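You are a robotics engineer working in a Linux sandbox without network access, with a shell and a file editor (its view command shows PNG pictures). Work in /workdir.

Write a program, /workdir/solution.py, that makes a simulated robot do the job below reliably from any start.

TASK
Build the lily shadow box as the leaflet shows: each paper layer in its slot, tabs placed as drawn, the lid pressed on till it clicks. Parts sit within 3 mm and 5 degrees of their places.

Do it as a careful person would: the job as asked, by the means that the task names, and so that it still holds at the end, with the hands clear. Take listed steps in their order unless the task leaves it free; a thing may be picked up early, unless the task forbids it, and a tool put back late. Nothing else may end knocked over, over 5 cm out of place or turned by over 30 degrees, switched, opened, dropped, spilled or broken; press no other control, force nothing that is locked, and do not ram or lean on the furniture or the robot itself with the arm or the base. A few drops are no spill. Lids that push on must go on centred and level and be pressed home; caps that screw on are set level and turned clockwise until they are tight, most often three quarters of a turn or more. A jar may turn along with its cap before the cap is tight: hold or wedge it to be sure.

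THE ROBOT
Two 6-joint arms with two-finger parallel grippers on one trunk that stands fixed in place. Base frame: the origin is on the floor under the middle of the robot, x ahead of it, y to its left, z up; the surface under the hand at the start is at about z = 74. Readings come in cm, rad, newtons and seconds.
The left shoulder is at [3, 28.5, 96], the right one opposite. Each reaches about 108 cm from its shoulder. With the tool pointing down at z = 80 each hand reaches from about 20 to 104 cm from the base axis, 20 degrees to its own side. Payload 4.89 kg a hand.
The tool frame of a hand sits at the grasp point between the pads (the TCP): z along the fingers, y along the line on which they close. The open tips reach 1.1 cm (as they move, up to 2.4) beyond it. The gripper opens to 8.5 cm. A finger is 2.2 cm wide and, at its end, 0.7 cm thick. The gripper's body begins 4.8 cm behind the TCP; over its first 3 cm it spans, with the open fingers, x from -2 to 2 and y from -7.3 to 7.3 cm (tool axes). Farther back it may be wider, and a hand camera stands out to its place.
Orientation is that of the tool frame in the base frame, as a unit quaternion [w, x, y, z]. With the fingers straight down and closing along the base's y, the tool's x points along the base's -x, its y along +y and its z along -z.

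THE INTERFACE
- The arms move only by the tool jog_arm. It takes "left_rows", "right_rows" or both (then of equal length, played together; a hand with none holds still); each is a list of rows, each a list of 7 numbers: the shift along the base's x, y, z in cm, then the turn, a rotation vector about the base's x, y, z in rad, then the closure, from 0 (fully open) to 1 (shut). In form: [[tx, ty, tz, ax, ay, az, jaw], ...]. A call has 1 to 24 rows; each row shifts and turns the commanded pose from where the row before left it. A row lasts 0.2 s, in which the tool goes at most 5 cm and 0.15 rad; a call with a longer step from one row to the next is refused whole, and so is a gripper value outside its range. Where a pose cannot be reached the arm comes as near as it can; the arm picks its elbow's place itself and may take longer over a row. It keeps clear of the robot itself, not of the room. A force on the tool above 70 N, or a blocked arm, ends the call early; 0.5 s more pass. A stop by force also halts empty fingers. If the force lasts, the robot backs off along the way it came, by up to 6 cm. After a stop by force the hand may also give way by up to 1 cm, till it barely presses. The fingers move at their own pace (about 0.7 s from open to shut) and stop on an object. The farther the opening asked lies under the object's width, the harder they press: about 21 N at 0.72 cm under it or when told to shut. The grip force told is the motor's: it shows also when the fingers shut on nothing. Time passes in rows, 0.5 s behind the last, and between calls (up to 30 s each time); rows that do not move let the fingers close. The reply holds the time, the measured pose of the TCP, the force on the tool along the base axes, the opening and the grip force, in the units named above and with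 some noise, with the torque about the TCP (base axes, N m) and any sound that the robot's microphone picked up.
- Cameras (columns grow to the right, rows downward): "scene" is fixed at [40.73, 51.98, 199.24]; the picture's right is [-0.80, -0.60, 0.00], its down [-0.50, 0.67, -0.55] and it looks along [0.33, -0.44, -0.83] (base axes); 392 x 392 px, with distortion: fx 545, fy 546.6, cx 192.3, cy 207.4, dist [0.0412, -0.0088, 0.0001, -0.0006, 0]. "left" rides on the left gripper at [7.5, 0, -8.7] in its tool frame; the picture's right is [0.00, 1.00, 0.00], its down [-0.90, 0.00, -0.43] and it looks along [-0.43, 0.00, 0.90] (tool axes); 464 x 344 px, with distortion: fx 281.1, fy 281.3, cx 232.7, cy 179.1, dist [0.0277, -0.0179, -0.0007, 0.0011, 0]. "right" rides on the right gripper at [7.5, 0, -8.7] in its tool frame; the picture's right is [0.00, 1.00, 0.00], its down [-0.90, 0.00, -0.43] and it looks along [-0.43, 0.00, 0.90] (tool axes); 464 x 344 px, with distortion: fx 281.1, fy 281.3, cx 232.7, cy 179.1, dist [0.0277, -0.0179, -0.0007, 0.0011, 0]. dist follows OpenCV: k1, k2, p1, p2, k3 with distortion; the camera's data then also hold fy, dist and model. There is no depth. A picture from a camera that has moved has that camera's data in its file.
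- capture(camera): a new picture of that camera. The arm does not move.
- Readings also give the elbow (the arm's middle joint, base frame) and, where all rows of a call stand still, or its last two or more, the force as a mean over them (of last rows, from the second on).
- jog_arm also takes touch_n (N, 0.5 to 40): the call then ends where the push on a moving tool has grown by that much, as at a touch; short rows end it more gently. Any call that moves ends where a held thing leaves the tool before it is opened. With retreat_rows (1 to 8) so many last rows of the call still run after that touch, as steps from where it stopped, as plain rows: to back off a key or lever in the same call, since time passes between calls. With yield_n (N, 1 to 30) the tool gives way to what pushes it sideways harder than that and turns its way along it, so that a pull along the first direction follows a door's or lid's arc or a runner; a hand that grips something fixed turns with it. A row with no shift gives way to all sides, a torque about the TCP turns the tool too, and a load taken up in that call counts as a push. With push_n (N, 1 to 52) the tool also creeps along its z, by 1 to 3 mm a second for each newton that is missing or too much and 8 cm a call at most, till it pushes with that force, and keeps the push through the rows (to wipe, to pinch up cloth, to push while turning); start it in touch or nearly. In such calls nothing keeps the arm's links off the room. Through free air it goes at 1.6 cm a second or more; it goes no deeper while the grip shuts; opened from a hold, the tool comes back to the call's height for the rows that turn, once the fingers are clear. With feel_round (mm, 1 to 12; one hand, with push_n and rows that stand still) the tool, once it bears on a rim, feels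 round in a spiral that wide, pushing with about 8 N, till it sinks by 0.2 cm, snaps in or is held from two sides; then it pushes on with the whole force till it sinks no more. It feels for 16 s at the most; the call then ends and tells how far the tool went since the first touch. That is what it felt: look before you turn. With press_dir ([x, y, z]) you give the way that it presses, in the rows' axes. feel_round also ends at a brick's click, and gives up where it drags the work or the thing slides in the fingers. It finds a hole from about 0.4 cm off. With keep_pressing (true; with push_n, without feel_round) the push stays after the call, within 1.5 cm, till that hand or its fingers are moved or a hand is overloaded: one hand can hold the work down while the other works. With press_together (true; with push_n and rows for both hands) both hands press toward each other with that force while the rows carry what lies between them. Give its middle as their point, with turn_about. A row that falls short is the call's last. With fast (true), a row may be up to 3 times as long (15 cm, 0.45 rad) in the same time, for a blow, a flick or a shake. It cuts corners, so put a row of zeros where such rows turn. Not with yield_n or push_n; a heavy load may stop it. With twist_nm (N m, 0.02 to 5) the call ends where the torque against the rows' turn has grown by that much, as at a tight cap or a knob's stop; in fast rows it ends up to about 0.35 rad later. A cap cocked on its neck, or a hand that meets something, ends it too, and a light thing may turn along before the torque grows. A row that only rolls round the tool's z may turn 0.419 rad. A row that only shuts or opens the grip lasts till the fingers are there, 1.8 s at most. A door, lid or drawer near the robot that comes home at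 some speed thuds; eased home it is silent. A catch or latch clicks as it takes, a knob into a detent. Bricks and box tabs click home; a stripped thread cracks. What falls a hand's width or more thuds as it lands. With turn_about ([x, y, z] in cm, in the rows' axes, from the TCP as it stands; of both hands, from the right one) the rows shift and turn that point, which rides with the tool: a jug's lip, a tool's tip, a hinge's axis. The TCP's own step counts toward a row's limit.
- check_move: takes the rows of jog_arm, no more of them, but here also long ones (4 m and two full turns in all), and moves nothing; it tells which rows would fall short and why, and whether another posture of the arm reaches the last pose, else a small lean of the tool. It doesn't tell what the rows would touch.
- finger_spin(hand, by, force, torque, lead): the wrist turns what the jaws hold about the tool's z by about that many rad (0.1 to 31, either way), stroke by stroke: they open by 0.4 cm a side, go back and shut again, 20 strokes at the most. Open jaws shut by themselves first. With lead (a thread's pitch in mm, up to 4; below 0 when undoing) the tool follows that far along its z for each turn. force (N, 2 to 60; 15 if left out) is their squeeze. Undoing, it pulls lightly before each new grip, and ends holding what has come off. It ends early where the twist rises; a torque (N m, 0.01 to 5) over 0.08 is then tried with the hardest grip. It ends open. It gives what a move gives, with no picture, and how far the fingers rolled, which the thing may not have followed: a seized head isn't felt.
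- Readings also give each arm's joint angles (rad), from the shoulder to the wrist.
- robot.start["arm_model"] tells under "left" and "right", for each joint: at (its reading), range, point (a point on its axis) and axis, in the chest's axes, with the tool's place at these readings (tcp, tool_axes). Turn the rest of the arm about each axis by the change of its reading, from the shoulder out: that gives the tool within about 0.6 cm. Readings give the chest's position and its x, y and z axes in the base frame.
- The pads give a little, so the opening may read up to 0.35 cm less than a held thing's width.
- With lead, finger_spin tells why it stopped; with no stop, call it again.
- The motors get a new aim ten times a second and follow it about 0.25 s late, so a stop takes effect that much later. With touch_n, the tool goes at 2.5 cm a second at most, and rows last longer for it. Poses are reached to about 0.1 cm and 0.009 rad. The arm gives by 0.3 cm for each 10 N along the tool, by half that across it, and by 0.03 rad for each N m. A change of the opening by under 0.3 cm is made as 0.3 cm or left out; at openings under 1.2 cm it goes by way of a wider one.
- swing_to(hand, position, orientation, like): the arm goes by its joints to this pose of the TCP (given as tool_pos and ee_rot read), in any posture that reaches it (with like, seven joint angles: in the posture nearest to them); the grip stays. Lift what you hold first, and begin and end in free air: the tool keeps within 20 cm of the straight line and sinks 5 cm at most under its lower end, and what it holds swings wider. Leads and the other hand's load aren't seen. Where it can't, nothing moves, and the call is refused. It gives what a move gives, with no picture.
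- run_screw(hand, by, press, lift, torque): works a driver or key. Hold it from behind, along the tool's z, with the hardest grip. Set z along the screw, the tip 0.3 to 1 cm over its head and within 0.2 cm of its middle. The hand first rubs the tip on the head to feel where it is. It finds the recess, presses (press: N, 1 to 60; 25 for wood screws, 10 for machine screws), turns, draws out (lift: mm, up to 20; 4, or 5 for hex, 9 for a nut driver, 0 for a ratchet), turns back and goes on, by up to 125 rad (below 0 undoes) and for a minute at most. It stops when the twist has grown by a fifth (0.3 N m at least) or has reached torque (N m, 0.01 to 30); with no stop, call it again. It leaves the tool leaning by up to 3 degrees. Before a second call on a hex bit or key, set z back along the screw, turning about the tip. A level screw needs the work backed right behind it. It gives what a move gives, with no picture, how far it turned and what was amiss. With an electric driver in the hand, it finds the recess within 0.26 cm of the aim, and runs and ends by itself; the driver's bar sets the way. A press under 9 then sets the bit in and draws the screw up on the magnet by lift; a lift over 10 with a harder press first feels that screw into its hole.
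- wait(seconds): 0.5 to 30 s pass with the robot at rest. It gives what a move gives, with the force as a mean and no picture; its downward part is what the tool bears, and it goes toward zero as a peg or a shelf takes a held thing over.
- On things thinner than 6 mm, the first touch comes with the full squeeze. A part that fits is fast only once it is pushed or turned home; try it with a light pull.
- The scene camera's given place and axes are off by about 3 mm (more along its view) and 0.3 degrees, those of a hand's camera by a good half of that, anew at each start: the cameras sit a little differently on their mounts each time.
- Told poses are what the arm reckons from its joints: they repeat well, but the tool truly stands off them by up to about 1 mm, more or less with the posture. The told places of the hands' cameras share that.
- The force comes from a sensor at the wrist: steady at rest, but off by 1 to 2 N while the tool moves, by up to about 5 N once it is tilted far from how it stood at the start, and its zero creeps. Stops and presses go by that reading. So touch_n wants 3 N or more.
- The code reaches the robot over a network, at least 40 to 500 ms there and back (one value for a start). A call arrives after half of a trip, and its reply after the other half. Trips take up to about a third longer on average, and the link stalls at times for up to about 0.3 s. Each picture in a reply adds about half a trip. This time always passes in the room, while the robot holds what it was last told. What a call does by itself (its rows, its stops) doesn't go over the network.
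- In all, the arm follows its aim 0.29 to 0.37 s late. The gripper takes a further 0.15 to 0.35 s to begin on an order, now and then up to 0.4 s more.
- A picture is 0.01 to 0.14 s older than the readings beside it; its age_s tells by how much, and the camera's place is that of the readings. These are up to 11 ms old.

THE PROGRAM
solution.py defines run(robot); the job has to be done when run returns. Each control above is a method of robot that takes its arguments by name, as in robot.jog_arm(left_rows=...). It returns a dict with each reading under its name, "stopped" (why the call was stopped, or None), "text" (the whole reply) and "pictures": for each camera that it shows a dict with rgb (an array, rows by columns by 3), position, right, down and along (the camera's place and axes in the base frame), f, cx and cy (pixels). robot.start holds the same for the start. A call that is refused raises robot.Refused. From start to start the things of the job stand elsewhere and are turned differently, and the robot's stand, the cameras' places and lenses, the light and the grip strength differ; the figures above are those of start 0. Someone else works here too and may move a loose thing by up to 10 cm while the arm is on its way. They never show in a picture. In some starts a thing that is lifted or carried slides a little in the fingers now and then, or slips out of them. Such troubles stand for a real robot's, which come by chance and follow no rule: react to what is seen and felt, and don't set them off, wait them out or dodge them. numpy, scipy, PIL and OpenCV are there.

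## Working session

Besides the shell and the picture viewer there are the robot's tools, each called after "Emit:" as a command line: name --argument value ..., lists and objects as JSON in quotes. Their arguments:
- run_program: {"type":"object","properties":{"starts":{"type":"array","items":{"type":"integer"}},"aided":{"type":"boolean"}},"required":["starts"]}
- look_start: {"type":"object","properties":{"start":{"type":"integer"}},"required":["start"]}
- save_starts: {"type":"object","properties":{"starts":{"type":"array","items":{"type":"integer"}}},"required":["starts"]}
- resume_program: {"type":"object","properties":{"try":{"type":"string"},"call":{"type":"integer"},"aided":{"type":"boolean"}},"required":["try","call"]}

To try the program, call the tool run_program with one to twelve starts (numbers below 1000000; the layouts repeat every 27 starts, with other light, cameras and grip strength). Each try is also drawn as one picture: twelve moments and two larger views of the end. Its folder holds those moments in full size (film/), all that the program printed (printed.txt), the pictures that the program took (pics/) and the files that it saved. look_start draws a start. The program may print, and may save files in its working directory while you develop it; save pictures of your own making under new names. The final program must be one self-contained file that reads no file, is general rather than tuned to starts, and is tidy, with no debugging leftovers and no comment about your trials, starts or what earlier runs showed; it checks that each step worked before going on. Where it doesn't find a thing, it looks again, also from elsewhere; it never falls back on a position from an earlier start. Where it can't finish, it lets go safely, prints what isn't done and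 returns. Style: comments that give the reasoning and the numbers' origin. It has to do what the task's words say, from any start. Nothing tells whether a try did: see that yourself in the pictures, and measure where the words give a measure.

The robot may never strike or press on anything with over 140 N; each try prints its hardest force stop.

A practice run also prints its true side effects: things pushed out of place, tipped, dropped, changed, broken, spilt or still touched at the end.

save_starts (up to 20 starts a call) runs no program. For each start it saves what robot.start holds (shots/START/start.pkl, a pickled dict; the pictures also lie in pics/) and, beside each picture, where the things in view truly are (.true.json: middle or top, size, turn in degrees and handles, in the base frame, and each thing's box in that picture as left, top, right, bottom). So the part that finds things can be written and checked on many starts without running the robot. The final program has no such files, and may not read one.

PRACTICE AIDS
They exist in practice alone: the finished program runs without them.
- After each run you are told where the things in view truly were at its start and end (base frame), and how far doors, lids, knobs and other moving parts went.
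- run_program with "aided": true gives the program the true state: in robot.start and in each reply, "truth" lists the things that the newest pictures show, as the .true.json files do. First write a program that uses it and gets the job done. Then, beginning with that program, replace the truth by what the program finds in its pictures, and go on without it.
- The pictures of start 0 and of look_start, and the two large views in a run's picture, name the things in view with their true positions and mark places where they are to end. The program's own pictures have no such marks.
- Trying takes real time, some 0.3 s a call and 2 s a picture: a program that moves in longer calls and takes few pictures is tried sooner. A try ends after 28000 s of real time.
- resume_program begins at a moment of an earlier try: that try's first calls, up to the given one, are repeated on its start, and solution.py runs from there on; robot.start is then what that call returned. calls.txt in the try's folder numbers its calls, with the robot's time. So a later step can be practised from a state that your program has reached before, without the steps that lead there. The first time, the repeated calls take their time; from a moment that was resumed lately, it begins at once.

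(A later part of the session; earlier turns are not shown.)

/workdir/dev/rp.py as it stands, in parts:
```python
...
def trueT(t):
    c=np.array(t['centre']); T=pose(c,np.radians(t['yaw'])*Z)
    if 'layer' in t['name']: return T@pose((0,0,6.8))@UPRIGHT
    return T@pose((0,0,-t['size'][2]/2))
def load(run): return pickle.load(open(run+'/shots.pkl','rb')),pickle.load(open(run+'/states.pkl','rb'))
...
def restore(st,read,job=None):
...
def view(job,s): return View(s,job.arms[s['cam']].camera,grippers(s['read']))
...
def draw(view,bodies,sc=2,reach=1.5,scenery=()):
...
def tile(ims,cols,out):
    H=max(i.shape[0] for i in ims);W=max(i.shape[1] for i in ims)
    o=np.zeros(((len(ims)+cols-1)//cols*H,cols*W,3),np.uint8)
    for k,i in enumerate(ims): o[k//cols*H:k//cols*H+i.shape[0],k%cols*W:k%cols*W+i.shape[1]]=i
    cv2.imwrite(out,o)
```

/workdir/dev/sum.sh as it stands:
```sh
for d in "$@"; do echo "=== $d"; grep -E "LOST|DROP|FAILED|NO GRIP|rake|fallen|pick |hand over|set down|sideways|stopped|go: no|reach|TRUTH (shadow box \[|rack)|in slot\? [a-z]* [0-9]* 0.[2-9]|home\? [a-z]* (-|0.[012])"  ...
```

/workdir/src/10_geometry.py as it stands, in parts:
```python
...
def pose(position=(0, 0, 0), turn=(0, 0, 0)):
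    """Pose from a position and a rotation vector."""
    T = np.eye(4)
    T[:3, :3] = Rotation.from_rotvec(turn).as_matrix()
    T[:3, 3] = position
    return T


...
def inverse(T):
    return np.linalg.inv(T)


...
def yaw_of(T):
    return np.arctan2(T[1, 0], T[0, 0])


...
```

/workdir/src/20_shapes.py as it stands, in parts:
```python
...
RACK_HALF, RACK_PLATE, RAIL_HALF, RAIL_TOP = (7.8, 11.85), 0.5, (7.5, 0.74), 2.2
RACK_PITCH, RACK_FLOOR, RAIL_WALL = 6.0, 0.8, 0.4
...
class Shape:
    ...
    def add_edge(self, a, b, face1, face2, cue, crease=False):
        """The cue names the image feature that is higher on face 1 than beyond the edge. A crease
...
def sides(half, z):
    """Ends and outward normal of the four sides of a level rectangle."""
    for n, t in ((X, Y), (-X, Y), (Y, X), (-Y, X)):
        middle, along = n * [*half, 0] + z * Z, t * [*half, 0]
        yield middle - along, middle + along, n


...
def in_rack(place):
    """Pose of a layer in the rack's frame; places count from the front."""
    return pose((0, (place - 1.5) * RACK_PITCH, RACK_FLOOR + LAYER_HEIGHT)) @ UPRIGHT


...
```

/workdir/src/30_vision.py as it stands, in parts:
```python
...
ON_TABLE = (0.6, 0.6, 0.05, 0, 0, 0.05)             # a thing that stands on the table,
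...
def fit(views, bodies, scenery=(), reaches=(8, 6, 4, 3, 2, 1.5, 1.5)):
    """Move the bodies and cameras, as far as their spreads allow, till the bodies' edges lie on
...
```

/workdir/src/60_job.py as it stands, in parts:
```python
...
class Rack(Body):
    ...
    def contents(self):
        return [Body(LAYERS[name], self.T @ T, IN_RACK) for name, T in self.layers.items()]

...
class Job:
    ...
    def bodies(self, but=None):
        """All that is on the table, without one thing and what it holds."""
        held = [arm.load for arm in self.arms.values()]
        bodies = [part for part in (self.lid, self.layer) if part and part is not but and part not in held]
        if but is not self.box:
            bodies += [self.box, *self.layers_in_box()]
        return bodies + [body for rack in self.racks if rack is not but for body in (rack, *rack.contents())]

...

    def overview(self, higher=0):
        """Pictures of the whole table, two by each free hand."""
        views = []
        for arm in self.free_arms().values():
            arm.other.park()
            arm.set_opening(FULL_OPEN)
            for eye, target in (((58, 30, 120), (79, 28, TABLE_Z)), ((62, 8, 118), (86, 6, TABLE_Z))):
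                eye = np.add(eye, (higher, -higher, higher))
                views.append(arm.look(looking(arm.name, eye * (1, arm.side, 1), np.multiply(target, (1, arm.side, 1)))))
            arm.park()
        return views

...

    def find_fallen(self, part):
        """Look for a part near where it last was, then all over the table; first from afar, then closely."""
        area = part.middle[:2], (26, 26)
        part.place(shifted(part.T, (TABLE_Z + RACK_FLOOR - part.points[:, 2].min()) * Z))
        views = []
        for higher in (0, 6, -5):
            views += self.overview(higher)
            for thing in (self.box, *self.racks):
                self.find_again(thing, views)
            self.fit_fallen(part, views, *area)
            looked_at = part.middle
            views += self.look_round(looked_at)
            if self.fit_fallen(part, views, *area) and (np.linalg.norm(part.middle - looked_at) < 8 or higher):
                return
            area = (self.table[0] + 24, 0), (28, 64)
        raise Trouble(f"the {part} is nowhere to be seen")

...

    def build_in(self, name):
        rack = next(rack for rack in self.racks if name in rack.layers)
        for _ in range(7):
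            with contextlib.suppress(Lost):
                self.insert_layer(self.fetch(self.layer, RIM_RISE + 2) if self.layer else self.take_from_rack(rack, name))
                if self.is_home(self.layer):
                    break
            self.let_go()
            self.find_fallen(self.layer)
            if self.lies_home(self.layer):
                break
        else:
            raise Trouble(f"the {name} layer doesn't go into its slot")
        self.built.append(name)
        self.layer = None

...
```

```bash
cd /workdir; grep -v "cand \|  off \|entered\|  down \|sight " runs/020_start19/log.txt | tail -50 | cut -c1-190
```

```text
173 LOST blue [ 85.69  21.46 100.7 ]
191   find shadow box [73.37  0.2  -1.56] moved 0.03 sup 0.94 seen 2407 err [ 0.07 -0.    0.34]
191   find rack left [88.8  22.66 -1.48] moved 0.28 sup 0.79 seen 595 err [ 0.5   0.16 -0.02]
191   find rack right [ 89.02 -22.55  -1.64] moved 1.15 sup 0.83 seen 671 err [ 3.32 -0.25 -0.12]
191   in slot? blue 9 0.00 sup 0.48 ERR [-13.54 -22.26   0.25] tilt 0/2
191   fallen blue 1.44 sup 0.89 [85.63 22.37 81.87] ERR [0.03 0.07 0.27] tilt 1/2
199   in slot? blue 12 0.00 sup 0.37 ERR [-15.38 -22.09   0.24] tilt 0/2
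199   fallen blue 1.75 sup 0.89 [85.71 22.32 81.82] ERR [0.11 0.02 0.22] tilt 1/2
199   pick blue left thick 0.4 drawback 0.0 cost -0.2 [1.1 1.1 0. ] lean 0.02
203   confirm blue 0.95 263 [-0.02  0.02 -0.05 -0.01 -0.   -0.  ] ERR [0.16 0.04 0.23] tilt 2/2
206   lift cost 0.0 [ 0.   0.   2.5 -0.  -0.   0. ]
206   lift [-0.   -0.03  2.62] [-0. -0. -0.] 0.4
227   find shadow box [73.45  0.2  -1.57] moved 0.08 sup 0.99 seen 1518 err [0.15 0.   0.32]
227   home? blue 0.81 ERR [ 0.2  -0.08  0.03] tilt 0/0
227 slide rack left left 10 10 [88.8  22.66 -1.48] [81.8  22.66 -1.48]
233   find rack left [88.59 22.42 -1.48] moved 0.31 sup 0.66 seen 343 err [ 0.29 -0.08  0.  ]
242       TRUTH teal paper layer [97.1, 23.3, 81.6] -> [90.4, 23.7, 81.6] -85.0 4
242       TRUTH rack left [88.3, 22.5, 75.1] -> [81.8, 22.8, 75.1] -85.0 0
242   find rack left [82.12 22.69 -1.47] moved 0.31 sup 0.84 seen 483 err [ 0.32 -0.11  0.86]
248   find rack left [81.7  22.53 -1.47] moved 0.47 sup 0.85 seen 479 err [-0.1  -0.27  0.64]
251 took teal 0.6 0.4
254    [heard: thud]
255 TEST DROP teal [ 89.28  24.94 100.62] width 0.0
256 LOST teal [ 89.28  24.94 100.62]
266       TRUTH teal paper layer [90.4, 23.7, 81.6] -> [94.2, 23.9, 75.8] -83.0 103
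274   find shadow box [73.36  0.19 -1.56] moved 0.09 sup 0.96 seen 2462 err [ 0.06 -0.01  0.39]
274   find rack left [82.21 22.96 -1.47] moved 0.67 sup 0.78 seen 695 err [0.41 0.16 0.56]
274   find rack right [ 89.04 -22.58  -1.64] moved 0.05 sup 0.78 seen 654 err [ 3.34 -0.28 -0.12]
274   in slot? teal 4 0.00 sup 0.35 ERR [-21.18 -23.83   5.85] tilt 0/103
274   fallen teal 1.36 sup 0.84 [94.45 24.01 75.79] ERR [ 0.25  0.11 -0.01] tilt 105/103
282   in slot? teal 4 0.00 sup 0.45 ERR [-21.31 -23.69   6.04] tilt 0/103
282   fallen teal 1.77 sup 0.89 [94.37 23.94 75.85] ERR [0.17 0.04 0.05] tilt 104/103
282   rakes 2 cost 10.1 None
282   pick teal left thick 0.9 drawback 3.8 cost 10.1 [-6.15 -5.34  2.42] lean 0.01
286   confirm teal 0.95 474 [ 0.08 -0.06  0.03  0.01 -0.    0.  ] ERR [ 0.12 -0.04  0.1 ] tilt 103/103
289   lift cost 0.0 [ 0.   0.   2.5 -0.   0.   0. ]
289   lift [-0.01 -0.02  2.62] [ 0. -0.  0.] 0.88
290   hand over [ 78.5   0.  101. ] lean 0.78 1.04 to 0.4 1.0 True
327   find shadow box [73.35  0.2  -1.56] moved 0.06 sup 0.99 seen 1640 err [0.05 0.   0.35]
327   home? teal 0.85 ERR [0.   0.01 0.02] tilt 0/0
327 slide rack right right 10 10 [ 89.04 -22.58  -1.64] [ 82.04 -23.58  -1.64]
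334   find rack right [ 89.08 -22.31  -1.64] moved 0.27 sup 0.66 seen 431 err [ 3.38 -0.01  0.02]
338 slide rack right right 11 11 [ 89.08 -22.31  -1.64] [ 82.08 -24.31  -1.64]
341   find rack right [ 89.11 -22.    -1.64] moved 0.31 sup 0.66 seen 424 err [3.41 0.1  0.28]
345 slide rack right right 11 11 [ 89.11 -22.    -1.64] [ 82.11 -24.    -1.64]
348   find rack right [ 88.98 -21.31  -1.6 ] moved 0.70 sup 0.69 seen 444 err [3.38 0.19 0.52]
356 slide rack right right 11 11 [ 88.98 -21.31  -1.6 ] [ 81.98 -24.31  -1.6 ]
359   find rack right [ 88.23 -20.35  -1.54] moved 1.22 sup 0.69 seen 451 err [2.73 0.35 0.65]
360 slide rack right right 10 10 [ 88.23 -20.35  -1.54] [ 81.23 -21.35  -1.54]
363   find rack right [ 88.24 -20.31  -1.54] moved 0.06 sup 0.66 seen 430 err [2.74 0.39 0.7 ]
```

```bash
cd /workdir; sh dev/sum.sh runs/020_start12; grep -n "TRUTH rack\|find rack left\|TRUTH green" runs/020_start12/log.txt | cut -c1-160; grep "rack right" runs/020_start19/log.txt | head -8
```

```text
=== runs/020_start12
 11 pick lid right thick 1.4 drawback 0.0 cost -0.1 [0. 0. 6.2] lean 0.0
 20 set down lid [77.5 -46. 80.2]
 43 TRUTH shadow box [96.5, -7.7, 80.4] -> [72.5, -0.2, 80.4] -90.0 0
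105 TEST DROP blue [77.2 23.4 100.6] width 0.0
106 LOST blue [77.2 23.4 100.6]
132 fallen blue 1.6 sup 0.9 [77.2 24.2 81.7] ERR [-0.0 -0.0 0.1] tilt 2/2
132 pick blue left thick 0.4 drawback 0.0 cost -0.4 [1.1 1.1 0.] lean 0.0
176 TEST DROP teal [86.1 19.3 105.1] width 0.0
177 LOST teal [86.1 19.3 105.1]
203 fallen teal 1.2 sup 0.8 [83.5 18.6 81.1] ERR [-0.0 -0.1 -0.0] tilt 19/20
203 pick teal left thick 0.4 drawback 0.0 cost 3.7 [-1.7 1.1 0.] lean 0.3
214 PICK FAILED 2.2
235 fallen teal 1.2 sup 0.8 [83.6 18.6 81.1] ERR [-0.0 -0.0 -0.0] tilt 20/21
235 pick teal left thick 0.4 drawback 1.0 cost 4.8 [-1.7 1.1 0.] lean 0.3
245 PICK FAILED 2.1
266 fallen teal 1.2 sup 0.8 [83.6 18.6 81.1] ERR [-0.0 -0.0 -0.0] tilt 20/21
266 pick teal left thick 0.4 drawback 2.9 cost 8.7 [5.6 -0.7 0.] lean 0.4
274 hand over [83.5 0. 101.] lean 0.6 0.7 to 0.4 2.0 False
289 hand over [83.5 0. 101.] lean 0.4 0.8 to 0.4 0.8 True
340 TEST DROP pink [85.2 -22.8 97.9] width 0.0
341 LOST pink [85.2 -22.8 97.9]
367 fallen pink 1.6 sup 0.9 [84.4 -26.9 81.7] ERR [-0.1 -0.0 0.1] tilt 4/4
367 pick pink right thick 0.4 drawback 0.0 cost -0.3 [-4.5 1.1 0.] lean 0.0
378 TEST DROP pink [84.5 -22.2 95.8] width 0.0
379 LOST pink [84.5 -22.2 95.8]
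405 fallen pink 1.6 sup 0.8 [84.8 -26.9 81.7] ERR [-0.2 -0.0 0.1] tilt 0/0
405 pick pink right thick 0.4 drawback 0.0 cost -0.4 [-4.5 1.1 0.] lean 0.0
417 TEST DROP pink [85.4 -22.5 96.0] width 0.0
418 LOST pink [85.4 -22.5 96.0]
444 fallen pink 1.7 sup 0.8 [84.7 -27.3 82.3] ERR [-0.1 -0.0 0.0] tilt 6/6
444 pick pink right thick 0.4 drawback 0.0 cost -0.3 [-4.5 1.1 0.] lean 0.1
491 TEST DROP red [70.8 22.6 105.8] width 0.0
492 LOST red [70.8 22.6 105.8]
518 fallen red 1.1 sup 0.7 [71.7 26.0 80.3] ERR [-0.1 0.0 -1.2] tilt 178/2
518 pick red left thick 0.4 drawback 3.8 cost 8.1 [-7.6 -6.1 0.] lean 0.9
529 hand over [83.5 0. 101.] lean 1.0 0.8 to 0.4 0.8 True
532 TEST DROP red [74.1 33. 86.1] width 0.3
534 set down red [83.5 53.6 88.1]
556 fallen red 0.8 sup 0.7 [82.0 49.6 81.5] ERR [-0.8 0.2 -1.0] tilt 78/10
558 TRUTH rack left [80.3, 23.3, 75.1] -> [92.0, 45.2, 75.1] -93.0 0
564 fallen red 1.0 sup 0.5 [83. 49.4 80.8] ERR [0.1 0.0 -1.7] tilt 100/10
564 pick red left thick 0.4 drawback 2.0 cost 4.3 [7.4 -12.1 0.] lean 0.1
572 hand over [83.5 0. 101.] lean 0.6 0.7 to 0.4 0.8 True
596 not sideways False
598 set down red [87.3 -6. 91.1]
628 fallen red 2.0 sup 0.9 [86.1 -13.1 74.7] ERR [-0.0 -0.0 0.1] tilt 88/90
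628 pick red right thick 0.9 drawback 2.5 cost 8.2 [-1.6 -2.2 -1.7] lean 0.0
636 hand over [83.5 0. 101.] lean 0.9 0.7 to 0.4 0.0 True
26: 98   find rack left [80.4  23.51 -1.9 ] moved 0.23 sup 0.81 seen 392 err [0.1  0.21 0.14]
33:124   find rack left [80.63 23.31 -1.9 ] moved 0.31 sup 0.78 seen 727 err [0.33 0.01 0.16]
71:168   find rack left [79.87 23.01 -1.89] moved 0.83 sup 0.80 seen 450 err [-0.43 -0.29  0.61]
79:195   find rack left [80.56 23.34 -1.9 ] moved 0.76 sup 0.82 seen 760 err [0.26 0.04 0.23]
109:227   find rack left [80.58 23.3  -1.89] moved 0.07 sup 0.77 seen 792 err [ 0.28  0.   -0.21]
139:258   find rack left [80.58 23.31 -1.89] moved 0.06 sup 0.78 seen 800 err [ 0.28  0.01 -0.23]
186:359   find rack left [80.61 23.41 -1.89] moved 0.11 sup 0.77 seen 815 err [ 0.31  0.11 -0.24]
219:397   find rack left [80.61 23.41 -1.89] moved 0.04 sup 0.78 seen 827 err [ 0.31  0.11 -0.21]
253:436   find rack left [80.6  23.42 -1.89] moved 0.03 sup 0.78 seen 827 err [ 0.3   0.12 -0.2 ]
293:482   find rack left [80.57 23.51 -1.89] moved 0.18 sup 0.85 seen 388 err [ 0.27  0.21 -0.5 ]
300:510   find rack left [80.6  23.42 -1.89] moved 0.11 sup 0.71 seen 749 err [ 0.3   0.12 -0.21]
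332:548       TRUTH green paper layer [82.7, 22.5, 81.6] -> [94.6, 45.1, 81.6] -93.0 4
336:556   find rack left [79.96 21.52 -1.93] moved 2.00 sup 0.01 seen 9 err [-0.34 -1.78 -2.76]
337:556   find rack left [90.7  34.99 -2.84] moved 15.36 sup 0.10 seen 63 err [ 10.4   11.69 -54.85]
338:556   find rack left [85.33 37.51 -1.23] moved 14.87 sup 0.05 seen 38 err [ 5.03 14.21 37.32]
339:556   find rack left [87.87 33.65  3.1 ] moved 12.56 sup 0.15 seen 113 err [  7.57  10.35 -74.14]
352:558       TRUTH rack left [80.3, 23.3, 75.1] -> [92.0, 45.2, 75.1] -93.0 0
383:620   find rack left [80.1  21.94 -1.95] moved 1.56 sup 0.01 seen 9 err [-11.9  -23.26 -18.58]
384:620   find rack left [89.52 34.17 -2.98] moved 13.97 sup 0.07 seen 51 err [ -2.48 -11.03 -77.92]
385:620   find rack left [85.79 36.11 -1.27] moved 13.71 sup 0.04 seen 28 err [-6.21 -9.09 20.3 ]
386:620   find rack left [87.67 34.3   3.08] moved 12.98 sup 0.16 seen 119 err [ -4.33 -10.9   89.24]
436:716   find rack left [80.63 23.41 -1.89] moved 0.03 sup 0.00 seen 0 err [-11.37 -21.79 -15.31]
437:716   find rack left [67.63 24.39 -2.75] moved 13.00 sup 0.04 seen 17 err [-24.37 -20.81 -64.41]
438:716   find rack left [70.66 24.93 -3.09] moved 10.05 sup 0.07 seen 33 err [-21.34 -20.27 -83.8 ]
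439:716   find rack left [70.6  31.44 -2.24] moved 12.82 sup 0.00 seen 0 err [-21.4  -13.76 -35.21]
440:718   find rack left [80.6  23.42 -1.89] moved 0.00 sup 0.00 seen 0 err [-11.4  -21.78 -15.21]
441:718   find rack left [64.44 15.56  3.1 ] moved 17.96 sup 0.10 seen 48 err [-27.56 -29.64 -89.54]
442:718   find rack left [67.12 14.65  3.  ] moved 16.08 sup 0.06 seen 26 err [-24.88 -30.55  84.9 ]
443:718   find rack left [77.12 11.39 -3.11] moved 12.52 sup 0.00 seen 1 err [-14.88 -33.81 -85.28]
444:730   find rack left [80.11 21.97 -1.93] moved 1.53 sup 0.00 seen 5 err [-11.89 -23.23 -17.55]
445:730   find rack left [88.25 34.3  -3.1 ] moved 13.31 sup 0.11 seen 81 err [ -3.75 -10.9  -84.79]
446:730   find rack left [85.92 35.88 -1.24] moved 13.56 sup 0.03 seen 21 err [-6.08 -9.32 21.83]
447:730   find rack left [90.71 33.67 -2.85] moved 14.41 sup 0.08 seen 56 err [ -1.29 -11.53 -70.33]
 63   find rack right [ 86.   -22.    -1.64] moved 0.52 sup 0.78 seen 336 err [ 0.3   0.3  -0.21]
 89   find rack right [ 85.7  -22.33  -1.64] moved 0.45 sup 0.54 seen 447 err [-0.   -0.03  0.21]
 89   find rack right [ 87.88 -22.48  -1.64] moved 1.93 sup 0.83 seen 620 err [ 2.18 -0.18 -0.01]
191   find rack right [ 89.02 -22.55  -1.64] moved 1.15 sup 0.83 seen 671 err [ 3.32 -0.25 -0.12]
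274   find rack right [ 89.04 -22.58  -1.64] moved 0.05 sup 0.78 seen 654 err [ 3.34 -0.28 -0.12]
327 slide rack right right 10 10 [ 89.04 -22.58  -1.64] [ 82.04 -23.58  -1.64]
334   find rack right [ 89.08 -22.31  -1.64] moved 0.27 sup 0.66 seen 431 err [ 3.38 -0.01  0.02]
338 slide rack right right 11 11 [ 89.08 -22.31  -1.64] [ 82.08 -24.31  -1.64]
```

```bash
cd /workdir; sh dev/sum.sh runs/020_start20 runs/020_start25
```

```text
=== runs/020_start20
 11 pick lid right thick 1.4 drawback 0.0 cost -0.2 [0. 0. 6.2] lean 0.0
 16 PICK FAILED 3.1
 39 fallen lid 2.2 sup 1.0 [69.7 0.3 77.0] ERR [-0.1 0.0 0.1] tilt 0/0
 39 pick lid left thick 1.4 drawback 0.0 cost -0.0 [0. 0. 6.2] lean 0.0
 47 set down lid [72.5 48. 80.2]
 50 TEST DROP lid [69.6 0.3 92.3] width 0.0
 51 LOST lid [69.6 0.3 92.3]
 77 fallen lid 2.2 sup 0.9 [69.2 1.0 77.0] ERR [-0.1 0.0 0.1] tilt 0/0
 77 pick lid left thick 1.4 drawback 0.0 cost -0.0 [0. 0. 6.2] lean 0.0
 85 set down lid [72.5 48. 80.2]
108 TRUTH shadow box [90.6, -6.2, 80.4] -> [72.2, -0.2, 80.4] 90.0 0
143 TEST DROP cream [78.5 -36.8 100.6] width 0.0
144 LOST cream [78.5 -36.8 100.6]
170 fallen cream 1.3 sup 0.8 [77.2 -33.2 82.3] ERR [-0.0 -0.0 0.0] tilt 6/7
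170 pick cream right thick 0.4 drawback 0.0 cost -0.5 [3.9 1.1 0.] lean 0.1
181 [stopped: stopped in row 4 (right hand): the held thing left the tool; the commanded pose is now the measured one]
182 LOST cream [72.7 -11.8 103.4]
208 fallen cream 1.8 sup 0.9 [75.9 -14.0 74.2] ERR [-0.0 0.1 0.0] tilt 90/90
208 rakes 4 cost inf ('left', array([72.3, -17.0, 76.5]), array([-7.0, -3.7, -0.]), 'lean 0.0')
215 raked [65.4 -20.7 76.7] [4.1 2.4 10.6]
236 fallen cream 1.8 sup 0.9 [69.8 -17.6 74.3] ERR [-0.0 0.0 0.1] tilt 90/90
236 rakes 3 cost 11.4 None
236 pick cream right thick 2.4 drawback 3.0 cost 11.4 [4.2 -0.4 -2.1] lean 0.0
244 hand over [78.5 0. 101.] lean 0.8 0.7 to 0.4 2.0 False
262 hand over [78.5 0. 101.] lean 0.4 0.8 to 0.4 0.8 True
348 TRUTH rack left [85.2, 21.9, 75.1] -> [82.2, 23.3, 75.1] -84.0 0
361 TEST DROP teal [88.8 25.5 104.3] width 0.0
362 LOST teal [88.8 25.5 104.3]
388 fallen teal 1.0 sup 0.8 [86.7 23.8 81.2] ERR [-0.0 -0.0 -0.0] tilt 19/19
388 rakes 0 cost inf None
406 fallen teal 1.1 sup 0.8 [86.7 23.8 81.2] ERR [-0.0 -0.0 -0.0] tilt 19/19
406 rakes 0 cost inf None
424 fallen teal 1.1 sup 0.8 [86.7 23.8 81.3] ERR [-0.0 -0.0 0.0] tilt 19/19
424 rakes 0 cost inf None
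442 fallen teal 1.1 sup 0.8 [86.7 23.8 81.2] ERR [-0.0 -0.0 -0.0] tilt 19/19
442 rakes 0 cost inf None
460 fallen teal 1.1 sup 0.8 [86.7 23.8 81.3] ERR [-0.0 -0.0 0.0] tilt 19/19
460 rakes 0 cost inf None
478 fallen teal 1.1 sup 0.7 [86.7 23.8 81.2] ERR [-0.0 -0.0 -0.0] tilt 19/19
478 pick teal left thick 0.4 drawback 0.0 cost 3.9 [-1.7 1.1 0.] lean 0.3
484 [stopped: stopped in row 1 (left hand): the held thing left the tool; the commanded pose is now the measured one]
488 PICK FAILED 2.2
509 fallen teal 1.1 sup 0.8 [86.7 23.8 81.2] ERR [-0.0 -0.0 -0.0] tilt 19/19
509 rakes 0 cost inf None
527 fallen teal 1.1 sup 0.8 [86.7 23.8 81.3] ERR [-0.0 -0.0 0.0] tilt 19/19
527 rakes 0 cost inf None
545 fallen teal 1.1 sup 0.8 [86.7 23.8 81.3] ERR [-0.0 -0.0 0.0] tilt 19/19
545 rakes 0 cost inf None
563 fallen teal 1.1 sup 0.8 [86.7 23.8 81.3] ERR [-0.0 -0.0 0.0] tilt 19/19
=== runs/020_start25
 11 pick lid left thick 1.4 drawback 0.0 cost 3.0 [0. 0. 6.2] lean 0.0
 20 set down lid [69.5 -14. 80.2]
 26 pick lid right thick 1.4 drawback 0.0 cost -0.3 [0. 0. 6.2] lean 0.0
 36 set down lid [73.5 -44. 80.2]
 58 TRUTH shadow box [89.5, 6.1, 80.4] -> [72.2, 3.9, 80.4] 90.0 0
 93 TEST DROP cream [82.9 -17.0 104.5] width 0.0
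 94 LOST cream [82.9 -17.0 104.5]
120 fallen cream 1.8 sup 0.9 [84.1 -13.0 76.4] ERR [-0.0 0.0 0.1] tilt 89/89
120 rakes 3 cost inf ('left', array([78.5, -12.7, 78.7]), array([-8. , -0.2, -0.]), 'lean 0.3')
127 raked [70.5 -12.9 78.6] [1.3 -0.1 0.3]
148 fallen cream 1.9 sup 0.9 [84.1 -13.1 76.4] ERR [-0.0 -0.0 0.1] tilt 89/89
148 rakes 3 cost inf ('left', array([78.5, -12.7, 78.7]), array([-8. , -0.2, -0.]), 'lean 0.3')
155 raked [70.6 -13. 78.7] [1.4 -0.7 0.2]
176 fallen cream 1.9 sup 0.9 [84.1 -13.1 76.4] ERR [-0.0 -0.0 0.1] tilt 89/89
176 rakes 3 cost inf ('left', array([78.5, -12.7, 78.7]), array([-8. , -0.2, -0.]), 'lean 0.3')
183 raked [70.5 -13.0 78.7] [1.4 -0.2 0.4]
318 fallen cream 1.9 sup 0.9 [84.1 -13.1 76.4] ERR [-0.0 -0.0 0.1] tilt 89/88
```

```bash
cd /workdir; cat dev/rp.py dev/t42.py dev/pics.py dev/t36.py; python3 - <<'E'
import pickle
for r in ('020_start19','020_start20','020_start25','020_start12'):
    s=pickle.load(open(f'runs/{r}/shots.pkl','rb'))
    lo,hi={'020_start19':(70,100),'020_start20':(365,390),'020_start25':(97,122),'020_start12':(495,520)}[r]
    print(r,[(x['call'],x['cam'][0],x['tag'][:6]) for x in s if lo<=x['call']<=hi])
E
```

```text
# offline replay helpers
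import pickle,json,glob,sys,time,os
for f in sorted(glob.glob('/workdir/src/[1-9]*.py')): exec(open(f).read())
np.set_printoptions(precision=2, suppress=True, linewidth=200)
VERB=[False]
def log(*a):
    if VERB[0]: print(*a)
def qT(p,q):
    T=np.eye(4); T[:3,:3]=Rotation.from_quat([q[1],q[2],q[3],q[0]]).as_matrix(); T[:3,3]=p; return T
def grippers(r): return [(qT(r[h+'_tool_pos'],r[h+'_ee_rot']),r[h+'_grip_width']) for h in ('left','right')]
def trueT(t):
    c=np.array(t['centre']); T=pose(c,np.radians(t['yaw'])*Z)
    if 'layer' in t['name']: return T@pose((0,0,6.8))@UPRIGHT
    return T@pose((0,0,-t['size'][2]/2))
def load(run): return pickle.load(open(run+'/shots.pkl','rb')),pickle.load(open(run+'/states.pkl','rb'))
class FakeRobot:
    Refused=RuntimeError
    def __init__(s,start): s.start=start
_parts={}
def part_of(name,T):
    if name not in _parts:
        n=name.split()[0]
        _parts[name]=Part('lid',lid_shape(),T,SEATS,lid_grips()) if n=='lid' else Part(name,LAYERS[n],T,[in_box(n)],layer_grips(n))
    _parts[name].place(T,ON_TABLE); return _parts[name]
def restore(st,read,job=None):
    job=job or Job(FakeRobot(read))
    job.box=Body(box_shape(),st['box'],ON_TABLE); job.lid=part_of('lid',st['lid']); job.table=st['table']; job.built=list(st['built']); job.closed=st['closed']
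    job.layer=st['layer'] and part_of(*st['layer'])
    job.racks=[]
    for T,l,p in st['racks']:
        r=Rack(T); r.layers=dict(l); r.pulled=p.copy(); job.racks.append(r)
    for n,(M,tint,c) in st['cams'].items():
        a=job.arms[n]; a.camera.mount=Guess(M); a.camera.table_tint=tint; a.closure=c
    return job
def view(job,s): return View(s,job.arms[s['cam']].camera,grippers(s['read']))
def truth(s,name):
    key='shadow box lid' if name=='lid' else 'shadow box' if name=='box' else name.split()[0]+' paper layer'
    return next((t for t in s['truth'] or [] if t['name']==key),None)
Job.nm=lambda s,b:''; Job.err=lambda s,b:''; Job.off=lambda s,p,T:apply(T,p.shape.middle)
def draw(view,bodies,sc=2,reach=1.5,scenery=()):
    im=np.clip(view.image*np.array([160,140,120]),0,255).astype(np.uint8)[...,::-1]
    im=cv2.resize(im,None,fx=sc,fy=sc,interpolation=cv2.INTER_CUBIC)
    for b in bodies:
        P,n,o,w,l=find_edges(view,b,[x for x in [*bodies,*scenery] if x is not b],reach)
        if not len(P): continue
        uv=view.project(P)[0]
        for p,oo,ww in zip(uv,o,w):
            cv2.circle(im,tuple(np.round(((p+.5)*sc-.5)*16).astype(int)),20,(0,255,0) if abs(oo)<.7 and ww>.3 else (0,0,255),-1,cv2.LINE_AA,4)
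    return im
def tile(ims,cols,out):
    H=max(i.shape[0] for i in ims);W=max(i.shape[1] for i in ims)
    o=np.zeros(((len(ims)+cols-1)//cols*H,cols*W,3),np.uint8)
    for k,i in enumerate(ims): o[k//cols*H:k//cols*H+i.shape[0],k%cols*W:k%cols*W+i.shape[1]]=i
    cv2.imwrite(out,o)
exec(open('/workdir/dev/rp.py').read())
def case(run,call):
    S,ST=load('/workdir/runs/'+run); st=next(s for n,s in ST if s['call']==call and n=='pick_up')
    st=dict(st,layer=st['layer'] and (st['layer'][0].split()[0],st['layer'][1]))
    job=restore(st,S[st['shots']-1]['read']); part=job.layer or job.lid
    def works(hand,grip): return grip.working and max(job.reach_over(hand,h@grip.T,RIM_RISE+2) for h in part.homes)>0.3
    return job,part,works
if sys.argv[0].endswith('t42.py'):
  for a in sys.argv[1:]:
    job,part,works=case(a.split(':')[0],int(a.split(':')[1])); t0=time.time()
    ch=plan_pick(part,job.arms,works,job.points(but=part),[])
    print(a,part.middle,ch and (ch[0],ch[1].thickness,ch[1].drawback,ch[1].T[:3,3],lean(part.T@ch[1].T),(part.T@ch[1].T)[:3,2:].T,posture(ch[0],part.T@ch[1].T).joints),'%.0fs'%(time.time()-t0))
# pics.py out scale cols run:call,call ...
import sys,pickle,cv2,numpy as np
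out,sc,cols=sys.argv[1],float(sys.argv[2]),int(sys.argv[3]); ims=[]
for a in sys.argv[4:]:
    run,calls=a.split(':'); S=pickle.load(open('/workdir/runs/'+run+'/shots.pkl','rb'))
    for c in calls.split(','):
        s=min(S,key=lambda s:abs(s['call']-int(c)))
        i=cv2.resize(np.ascontiguousarray(s['rgb'][...,::-1]),None,fx=sc,fy=sc,interpolation=cv2.INTER_CUBIC if sc>=1 else cv2.INTER_AREA); cv2.putText(i,f"{run} {s['call']} {s['cam']} {s['tag']}",(2,12),0,0.4,(0,0,255),1); ims.append(i)
H,W=ims[0].shape[:2]; o=np.zeros(((len(ims)+cols-1)//cols*H,cols*W,3),np.uint8)
for k,i in enumerate(ims): o[k//cols*H:k//cols*H+H,k%cols*W:k%cols*W+W]=i
cv2.imwrite(out,o)
# t36.py run:call[:filter] ... verbose finder on one case
exec(open('/workdir/dev/t34.py').read())
for a in sys.argv[1:]:
    run,call,*flt=a.split(':')
    def log(*x):
        l=' '.join(map(str,x))
        if not flt or any(f in l for f in flt): print(l[:130])
    for name,st,nx,shots,t in cases('runs/'+run,9):
        if st['call']!=int(call): continue
        st=dict(st); st['layer']=st['layer'] and (name,st['layer'][1])
        job=restore(st,shots[0]['read']); part=job.layer if name!='lid' else job.lid
        V=[view(job,s) for s in shots]; l0=log; log=lambda *a:0
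        for thing in (job.box,*job.racks): job.find_again(thing,V[:4])
        log=l0; T0=part.T; print(a,t['centre'],t['tilt'],job.table)
        for n in (4,8):
            part.place(shifted(T0,(TABLE_Z+0.8-apply(T0,part.shape.points)[:,2].min())*Z)); job.fit_fallen(part,V[:n],part.middle[:2],(26,26))
        tile([draw(v,[part],1,scenery=job.bodies(but=part)) for v in V],4,'view/a.png')
020_start19 [(79, 'l', 'overvi'), (81, 'l', 'overvi'), (86, 'r', 'overvi'), (88, 'r', 'overvi'), (91, 'r', 'look_r'), (93, 'r', 'look_r'), (95, 'r', 'look_r'), (97, 'r', 'look_r')]
020_start20 [(372, 'l', 'overvi'), (374, 'l', 'overvi'), (377, 'r', 'overvi'), (379, 'r', 'overvi'), (382, 'l', 'look_r'), (384, 'l', 'look_r'), (386, 'l', 'look_r'), (388, 'l', 'look_r'), (390, 'l', 'overvi')]
020_start25 [(102, 'l', 'overvi'), (104, 'l', 'overvi'), (109, 'r', 'overvi'), (111, 'r', 'overvi'), (114, 'r', 'look_r'), (116, 'r', 'look_r'), (118, 'r', 'look_r'), (120, 'r', 'look_r')]
020_start12 [(502, 'l', 'overvi'), (504, 'l', 'overvi'), (507, 'r', 'overvi'), (509, 'r', 'overvi'), (512, 'l', 'look_r'), (514, 'l', 'look_r'), (516, 'l', 'look_r'), (518, 'l', 'look_r')]
```

```bash
cd /workdir; python3 dev/pics.py view/a.png 1 4 020_start19:86,88,91,93 020_start20:382,384,386,388 020_start25:114,116,118,120 020_start12:512,514,516,518; grep -E "^(510|518) " runs/020_start12/log.txt | cut -c1-130
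```

```text
510   find shadow box [72.39 -0.24 -1.58] moved 0.03 sup 0.96 seen 2351 err [-0.11 -0.04 -0.26]
510   find rack right [ 82.17 -26.71  -1.68] moved 0.02 sup 0.66 seen 643 err [ 0.27 -0.11 -0.45]
510   find rack left [80.6  23.42 -1.89] moved 0.11 sup 0.71 seen 749 err [ 0.3   0.12 -0.21]
510   in slot? red 3 0.00 sup 0.41 ERR [ -0.8  -26.07   0.13] tilt 0/2
510      cand 0.43 sup 0.90 seen 434 overlap 22 True ERR [-0.05 -0.02  0.05] tilt 2/2
510      cand 0.33 sup 0.70 seen 313 overlap 33 False ERR [-0.2  -0.29 -1.37] tilt 89/2
510      cand 0.29 sup 0.85 seen 392 overlap 34 False ERR [-0.1  -0.03 -1.73] tilt 178/2
510      cand 0.29 sup 0.59 seen 309 overlap 27 True ERR [0.04 0.22 0.24] tilt 9/2
510      cand 0.29 sup 0.56 seen 295 overlap 11 True ERR [-0.06  0.34  0.35] tilt 79/2
510      cand 0.29 sup 0.50 seen 262 overlap 43 True ERR [-0.61  0.39 -0.83] tilt 5/2
510      cand 0.28 sup 0.64 seen 289 overlap 51 True ERR [-0.23 -0.34 -1.2 ] tilt 89/2
510      cand 0.28 sup 0.47 seen 227 overlap 8 True ERR [0.59 2.95 2.15] tilt 27/2
510      cand 0.37 sup 0.90 seen 432 overlap 24 True ERR [-0.03 -0.01 -0.02] tilt 2/2
510      cand 0.00 sup 0.63 seen 420 overlap 17 False ERR [  0.55 -27.16  -0.15] tilt 6/2
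510   fallen red 1.33 sup 0.90 [71.85 25.98 81.65] ERR [-0.05 -0.02  0.05] tilt 2/2
518   in slot? red 3 0.00 sup 0.45 ERR [ -0.94 -26.27   0.21] tilt 0/2
518      cand 0.72 sup 0.88 seen 1480 overlap 60 False ERR [-0.03 -0.04 -0.09] tilt 2/2
518      cand 0.44 sup 0.72 seen 1197 overlap 60 False ERR [-0.03 -0.03 -0.07] tilt 2/2
518      cand 0.43 sup 0.67 seen 943 overlap 40 False ERR [-0.13 -0.25 -1.64] tilt 90/2
518      cand 0.40 sup 0.71 seen 1257 overlap 50 True ERR [-0.11  0.01 -1.24] tilt 178/2
518      cand 0.38 sup 0.72 seen 1258 overlap 44 True ERR [-0.11  0.01 -1.23] tilt 178/2
518      cand 0.37 sup 0.60 seen 919 overlap 42 True ERR [-0.15 -0.22 -1.47] tilt 90/2
518      cand 0.37 sup 0.31 seen 503 overlap 15 False ERR [1.25 3.57 0.73] tilt 26/2
518      cand 0.36 sup 0.73 seen 1207 overlap 60 False ERR [-0.03 -0.03 -0.07] tilt 2/2
518      cand 0.70 sup 0.87 seen 1481 overlap 60 False ERR [-0.03 -0.04 -0.09] tilt 2/2
518      cand 0.00 sup 0.42 seen 313 overlap 9 False ERR [  0.2  -27.16  -0.31] tilt 4/2
518   fallen red 1.12 sup 0.71 [71.79 26.01 80.36] ERR [-0.11  0.01 -1.24] tilt 178/2
518   pick red left thick 0.4 drawback 3.8 cost 8.1 [-7.6 -6.1  0. ] lean 0.97
```

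View /workdir/view/a.png

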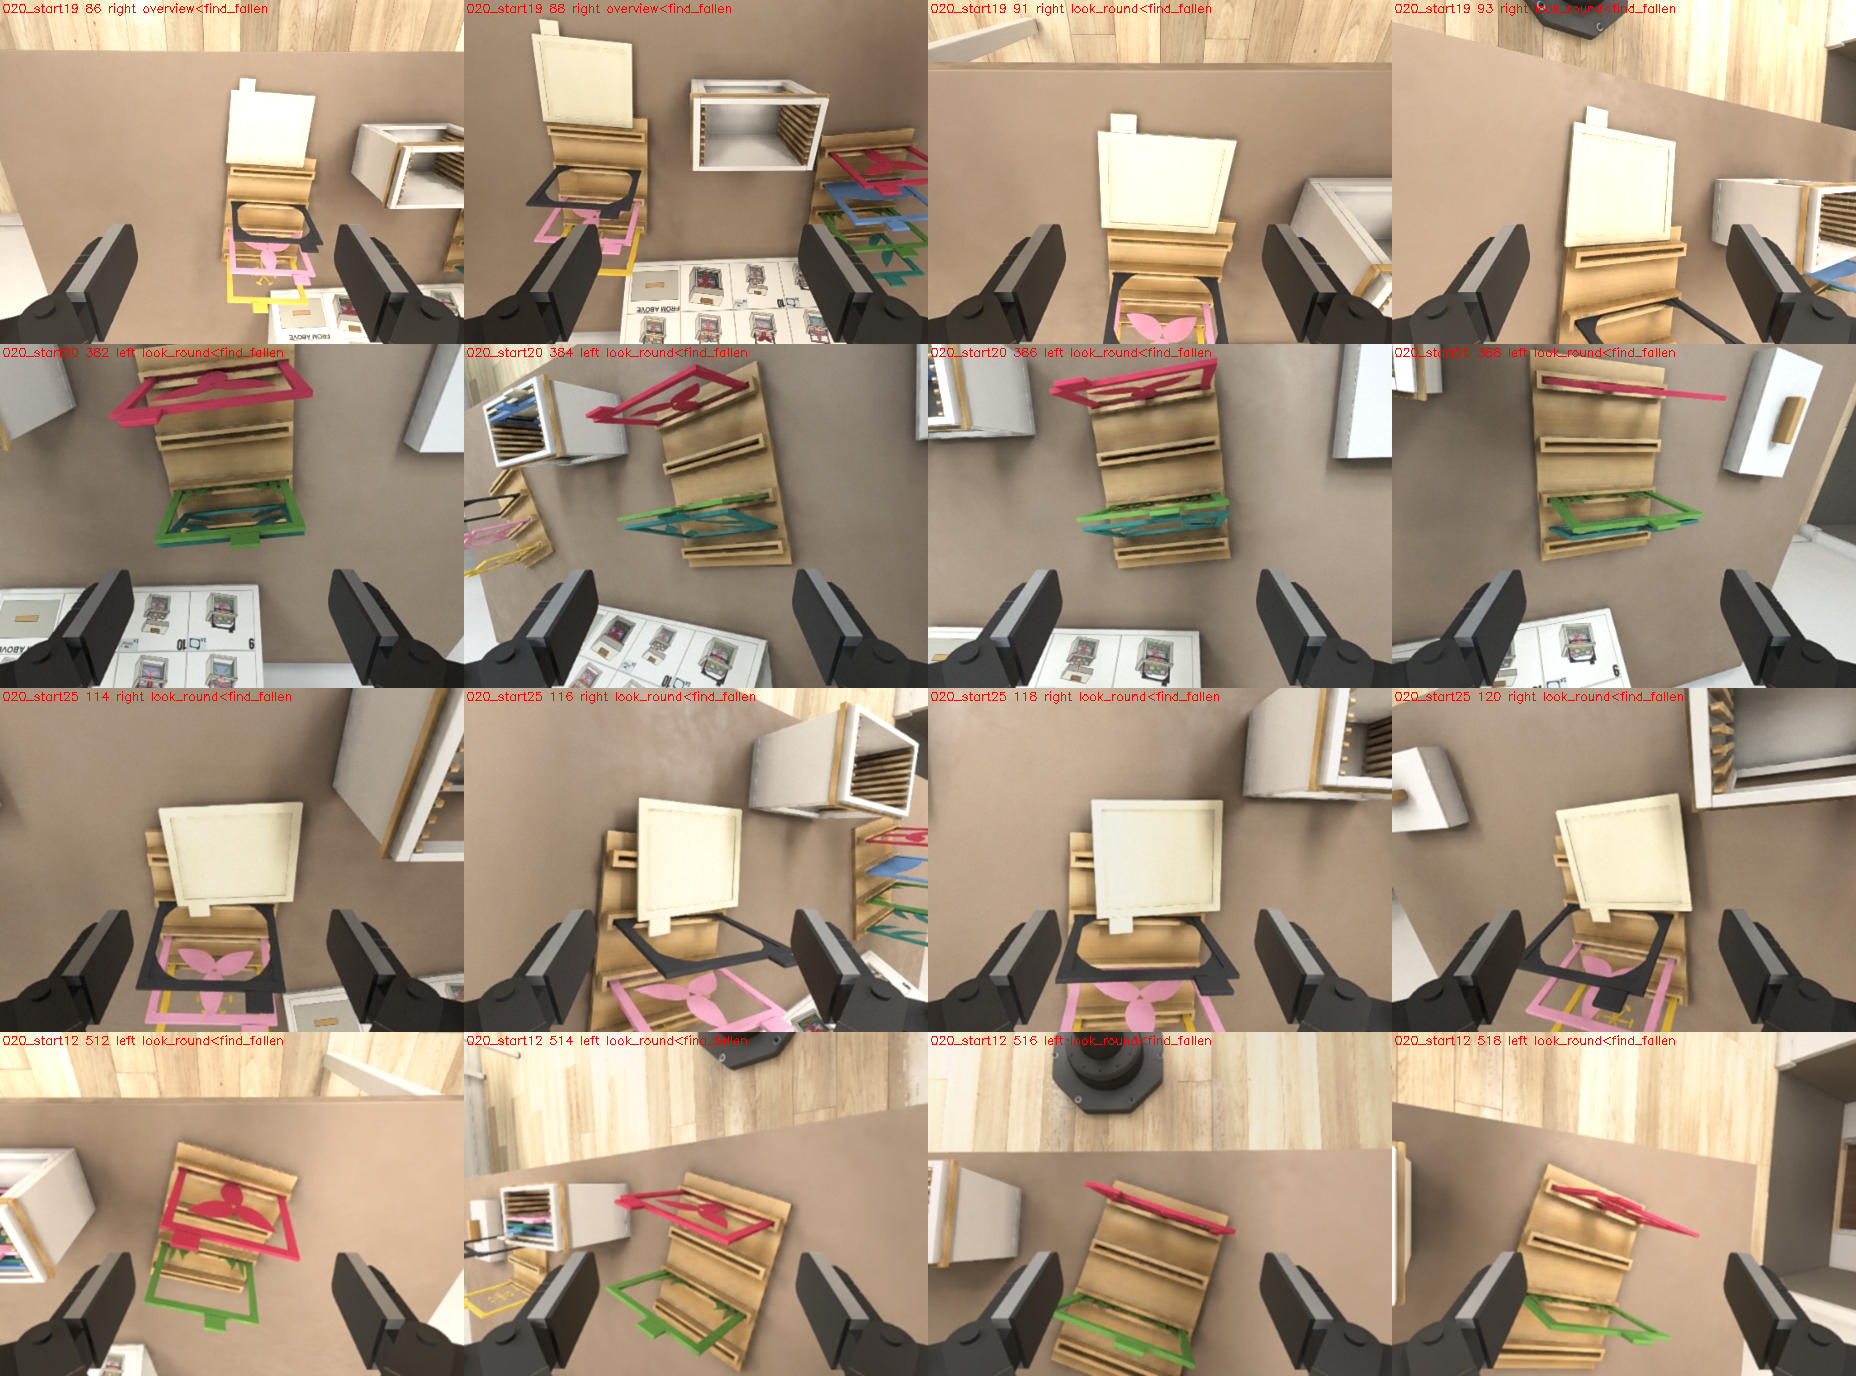

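```bash
cd /workdir; cat dev/sub.py; cat > dev/t50.py <<'E'
# rack fits on recorded shots: bias, support at the truth and at wrong places
exec(open('/workdir/dev/rp.py').read())
MODE=sys.argv[1]
_rs=rack_shape
def rack_shape(filled):
    s=_rs(filled)
    for place in range(4):
        along=in_rack(place)[1,3]*Y
        if 'o' in MODE:
            for a,b,n in sides(RAIL_HALF,RAIL_TOP): s.add_edge(a+along,b+along,Z,n,'light',crease=True)
        if 'i' in MODE and place not in filled:
            for a,b,n in list(sides(np.subtract(RAIL_HALF,RAIL_WALL),RAIL_TOP))[2:]: s.add_edge(a+along,b+along,Z,-n,'light',crease=True)
    return s
rows=[];ims=[];rng=np.random.default_rng(0)
for run in sys.argv[2:]:
    S,ST=load(run)
    for n,st in ST:
        if n=='find_fallen': sh=[s for s in S[st['shots']:st['shots']+4] if s['tag'].startswith('overview')]
        elif n=='build_in': sh=[s for s in S[st['shots']:st['shots']+1] if s['tag'].startswith('locate')]
        else: continue
        if not sh: continue
        st=dict(st,layer=None); job=restore(st,sh[0]['read']); V=[view(job,s) for s in sh]
        for r in job.racks:
            t=[t for s in sh for t in s['truth'] or [] if 'rack' in t['name'] and np.linalg.norm(np.subtract(t['centre'],r.T[:3,3])[:2])<5]
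            if not t or (n=='build_in' and r.hand!=sh[0]['cam']): continue
            T=trueT(t[0]); T=T if T[:3,0]@r.T[:3,0]>0 else T@pose(turn=np.pi*Z)
            r.shape=rack_shape([round(U[1,3]/RACK_PITCH+1.5) for U in r.layers.values()]); out=[]
            for d in (0,2.2,-2.2,6):
                r.place(T@pose((rng.normal(0,.2),d+rng.normal(0,.2),0)),ON_TABLE); sc=r.contents()+job.bodies(but=r); fit(V,[r],sc)
                e=inverse(T)@r.T; out+=[e[0,3],e[1,3],np.degrees(yaw_of(e)),r.support]
                if d==0 and len(ims)<8 and rng.random()<.15: ims.append(draw(V[0 if r.hand=='left' or len(V)==1 else 2],[r],1,scenery=sc))
            rows.append([len(V),*out])
R=np.array(rows)
for k in (1,4):
    A=R[R[:,0]==k]; print(MODE,k,len(A),'mean',A[:,1:4].mean(0),'sd',A[:,1:4].std(0),'max',np.abs(A[:,1:4]).max(0),'sup',np.quantile(A[:,4],[0,.05,.5]))
    for j in (5,9,13):
        w=np.abs(A[:,j+1])>1; print('   stays wrong',w.sum(),'sup',np.quantile(A[w,j+3],[.5,1]) if w.any() else '', 'beats truth',(A[w,j+3]>A[w,4]).sum())
tile(ims,4,'view/r_%s.png'%MODE)
E
export OMP_NUM_THREADS=1; (python3 dev/t50.py n runs/020_* ; python3 dev/t50.py i runs/020_*) > /tmp/a.txt 2>&1 & (python3 dev/t50.py o runs/020_*;  python3 dev/t50.py oi runs/020_*) > /tmp/b.txt 2>&1; wait; cat /tmp/a.txt /tmp/b.txt
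```

```text
def sub(f,a,b):
    f='/workdir/src/'+f+'.py' if '/' not in f else f
    s=open(f).read(); assert s.count(a)==1,(f,a,s.count(a)); open(f,'w').write(s.replace(a,b))
def cut(f,a,b,new):
    f='/workdir/src/'+f+'.py' if '/' not in f else f
    s=open(f).read(); assert s.count(a)==1,(f,a,s.count(a)); i=s.index(a); j=s.index(b,i+1) if b else len(s); open(f,'w').write(s[:i]+new+s[j:])
n 1 46 mean [-0.03  0.04 -0.16] sd [0.32 0.22 0.32] max [0.48 0.46 0.62] sup [0.66 0.72 0.86]
   stays wrong 46 sup [0.64 0.84] beats truth 6
   stays wrong 46 sup [0.62 0.75] beats truth 0
   stays wrong 46 sup [0.47 0.64] beats truth 0
n 4 132 mean [-0.03  0.25 -0.19] sd [0.19 0.2  0.36] max [0.55 0.77 1.6 ] sup [0.37 0.5  0.76]
   stays wrong 132 sup [0.68 0.86] beats truth 14
   stays wrong 107 sup [0.51 0.71] beats truth 0
   stays wrong 132 sup [0.51 0.82] beats truth 7
i 1 46 mean [-0.04  0.03 -0.15] sd [0.3  0.19 0.32] max [0.48 0.41 0.63] sup [0.55 0.6  0.75]
   stays wrong 46 sup [0.55 0.84] beats truth 3
   stays wrong 46 sup [0.49 0.75] beats truth 0
   stays wrong 46 sup [0.5  0.68] beats truth 0
i 4 132 mean [-0.02  0.07 -0.16] sd [0.18 0.17 0.3 ] max [0.55 0.58 1.36] sup [0.24 0.32 0.69]
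   stays wrong 101 sup [0.52 0.86] beats truth 6
   stays wrong 99 sup [0.49 0.69] beats truth 0
   stays wrong 132 sup [0.47 0.74] beats truth 10
o 1 46 mean [-0.04  0.02 -0.16] sd [0.26 0.08 0.3 ] max [0.43 0.2  0.59] sup [0.67 0.68 0.73]
   stays wrong 46 sup [0.38 0.57] beats truth 0
   stays wrong 46 sup [0.35 0.55] beats truth 0
   stays wrong 46 sup [0.56 0.69] beats truth 1
o 4 132 mean [-0.03 -0.02 -0.12] sd [0.19 0.09 0.25] max [0.46 0.24 0.57] sup [0.45 0.48 0.78]
   stays wrong 102 sup [0.45 0.55] beats truth 0
   stays wrong 128 sup [0.46 0.61] beats truth 0
   stays wrong 132 sup [0.54 0.65] beats truth 0
oi 1 46 mean [-0.04  0.02 -0.16] sd [0.26 0.08 0.29] max [0.43 0.2  0.59] sup [0.65 0.67 0.72]
   stays wrong 46 sup [0.36 0.52] beats truth 0
   stays wrong 46 sup [0.31 0.55] beats truth 0
   stays wrong 46 sup [0.57 0.69] beats truth 2
oi 4 132 mean [-0.03 -0.01 -0.12] sd [0.19 0.09 0.25] max [0.46 0.24 0.57] sup [0.39 0.41 0.76]
   stays wrong 84 sup [0.45 0.57] beats truth 0
   stays wrong 121 sup [0.47 0.64] beats truth 0
   stays wrong 132 sup [0.56 0.68] beats truth 10
```

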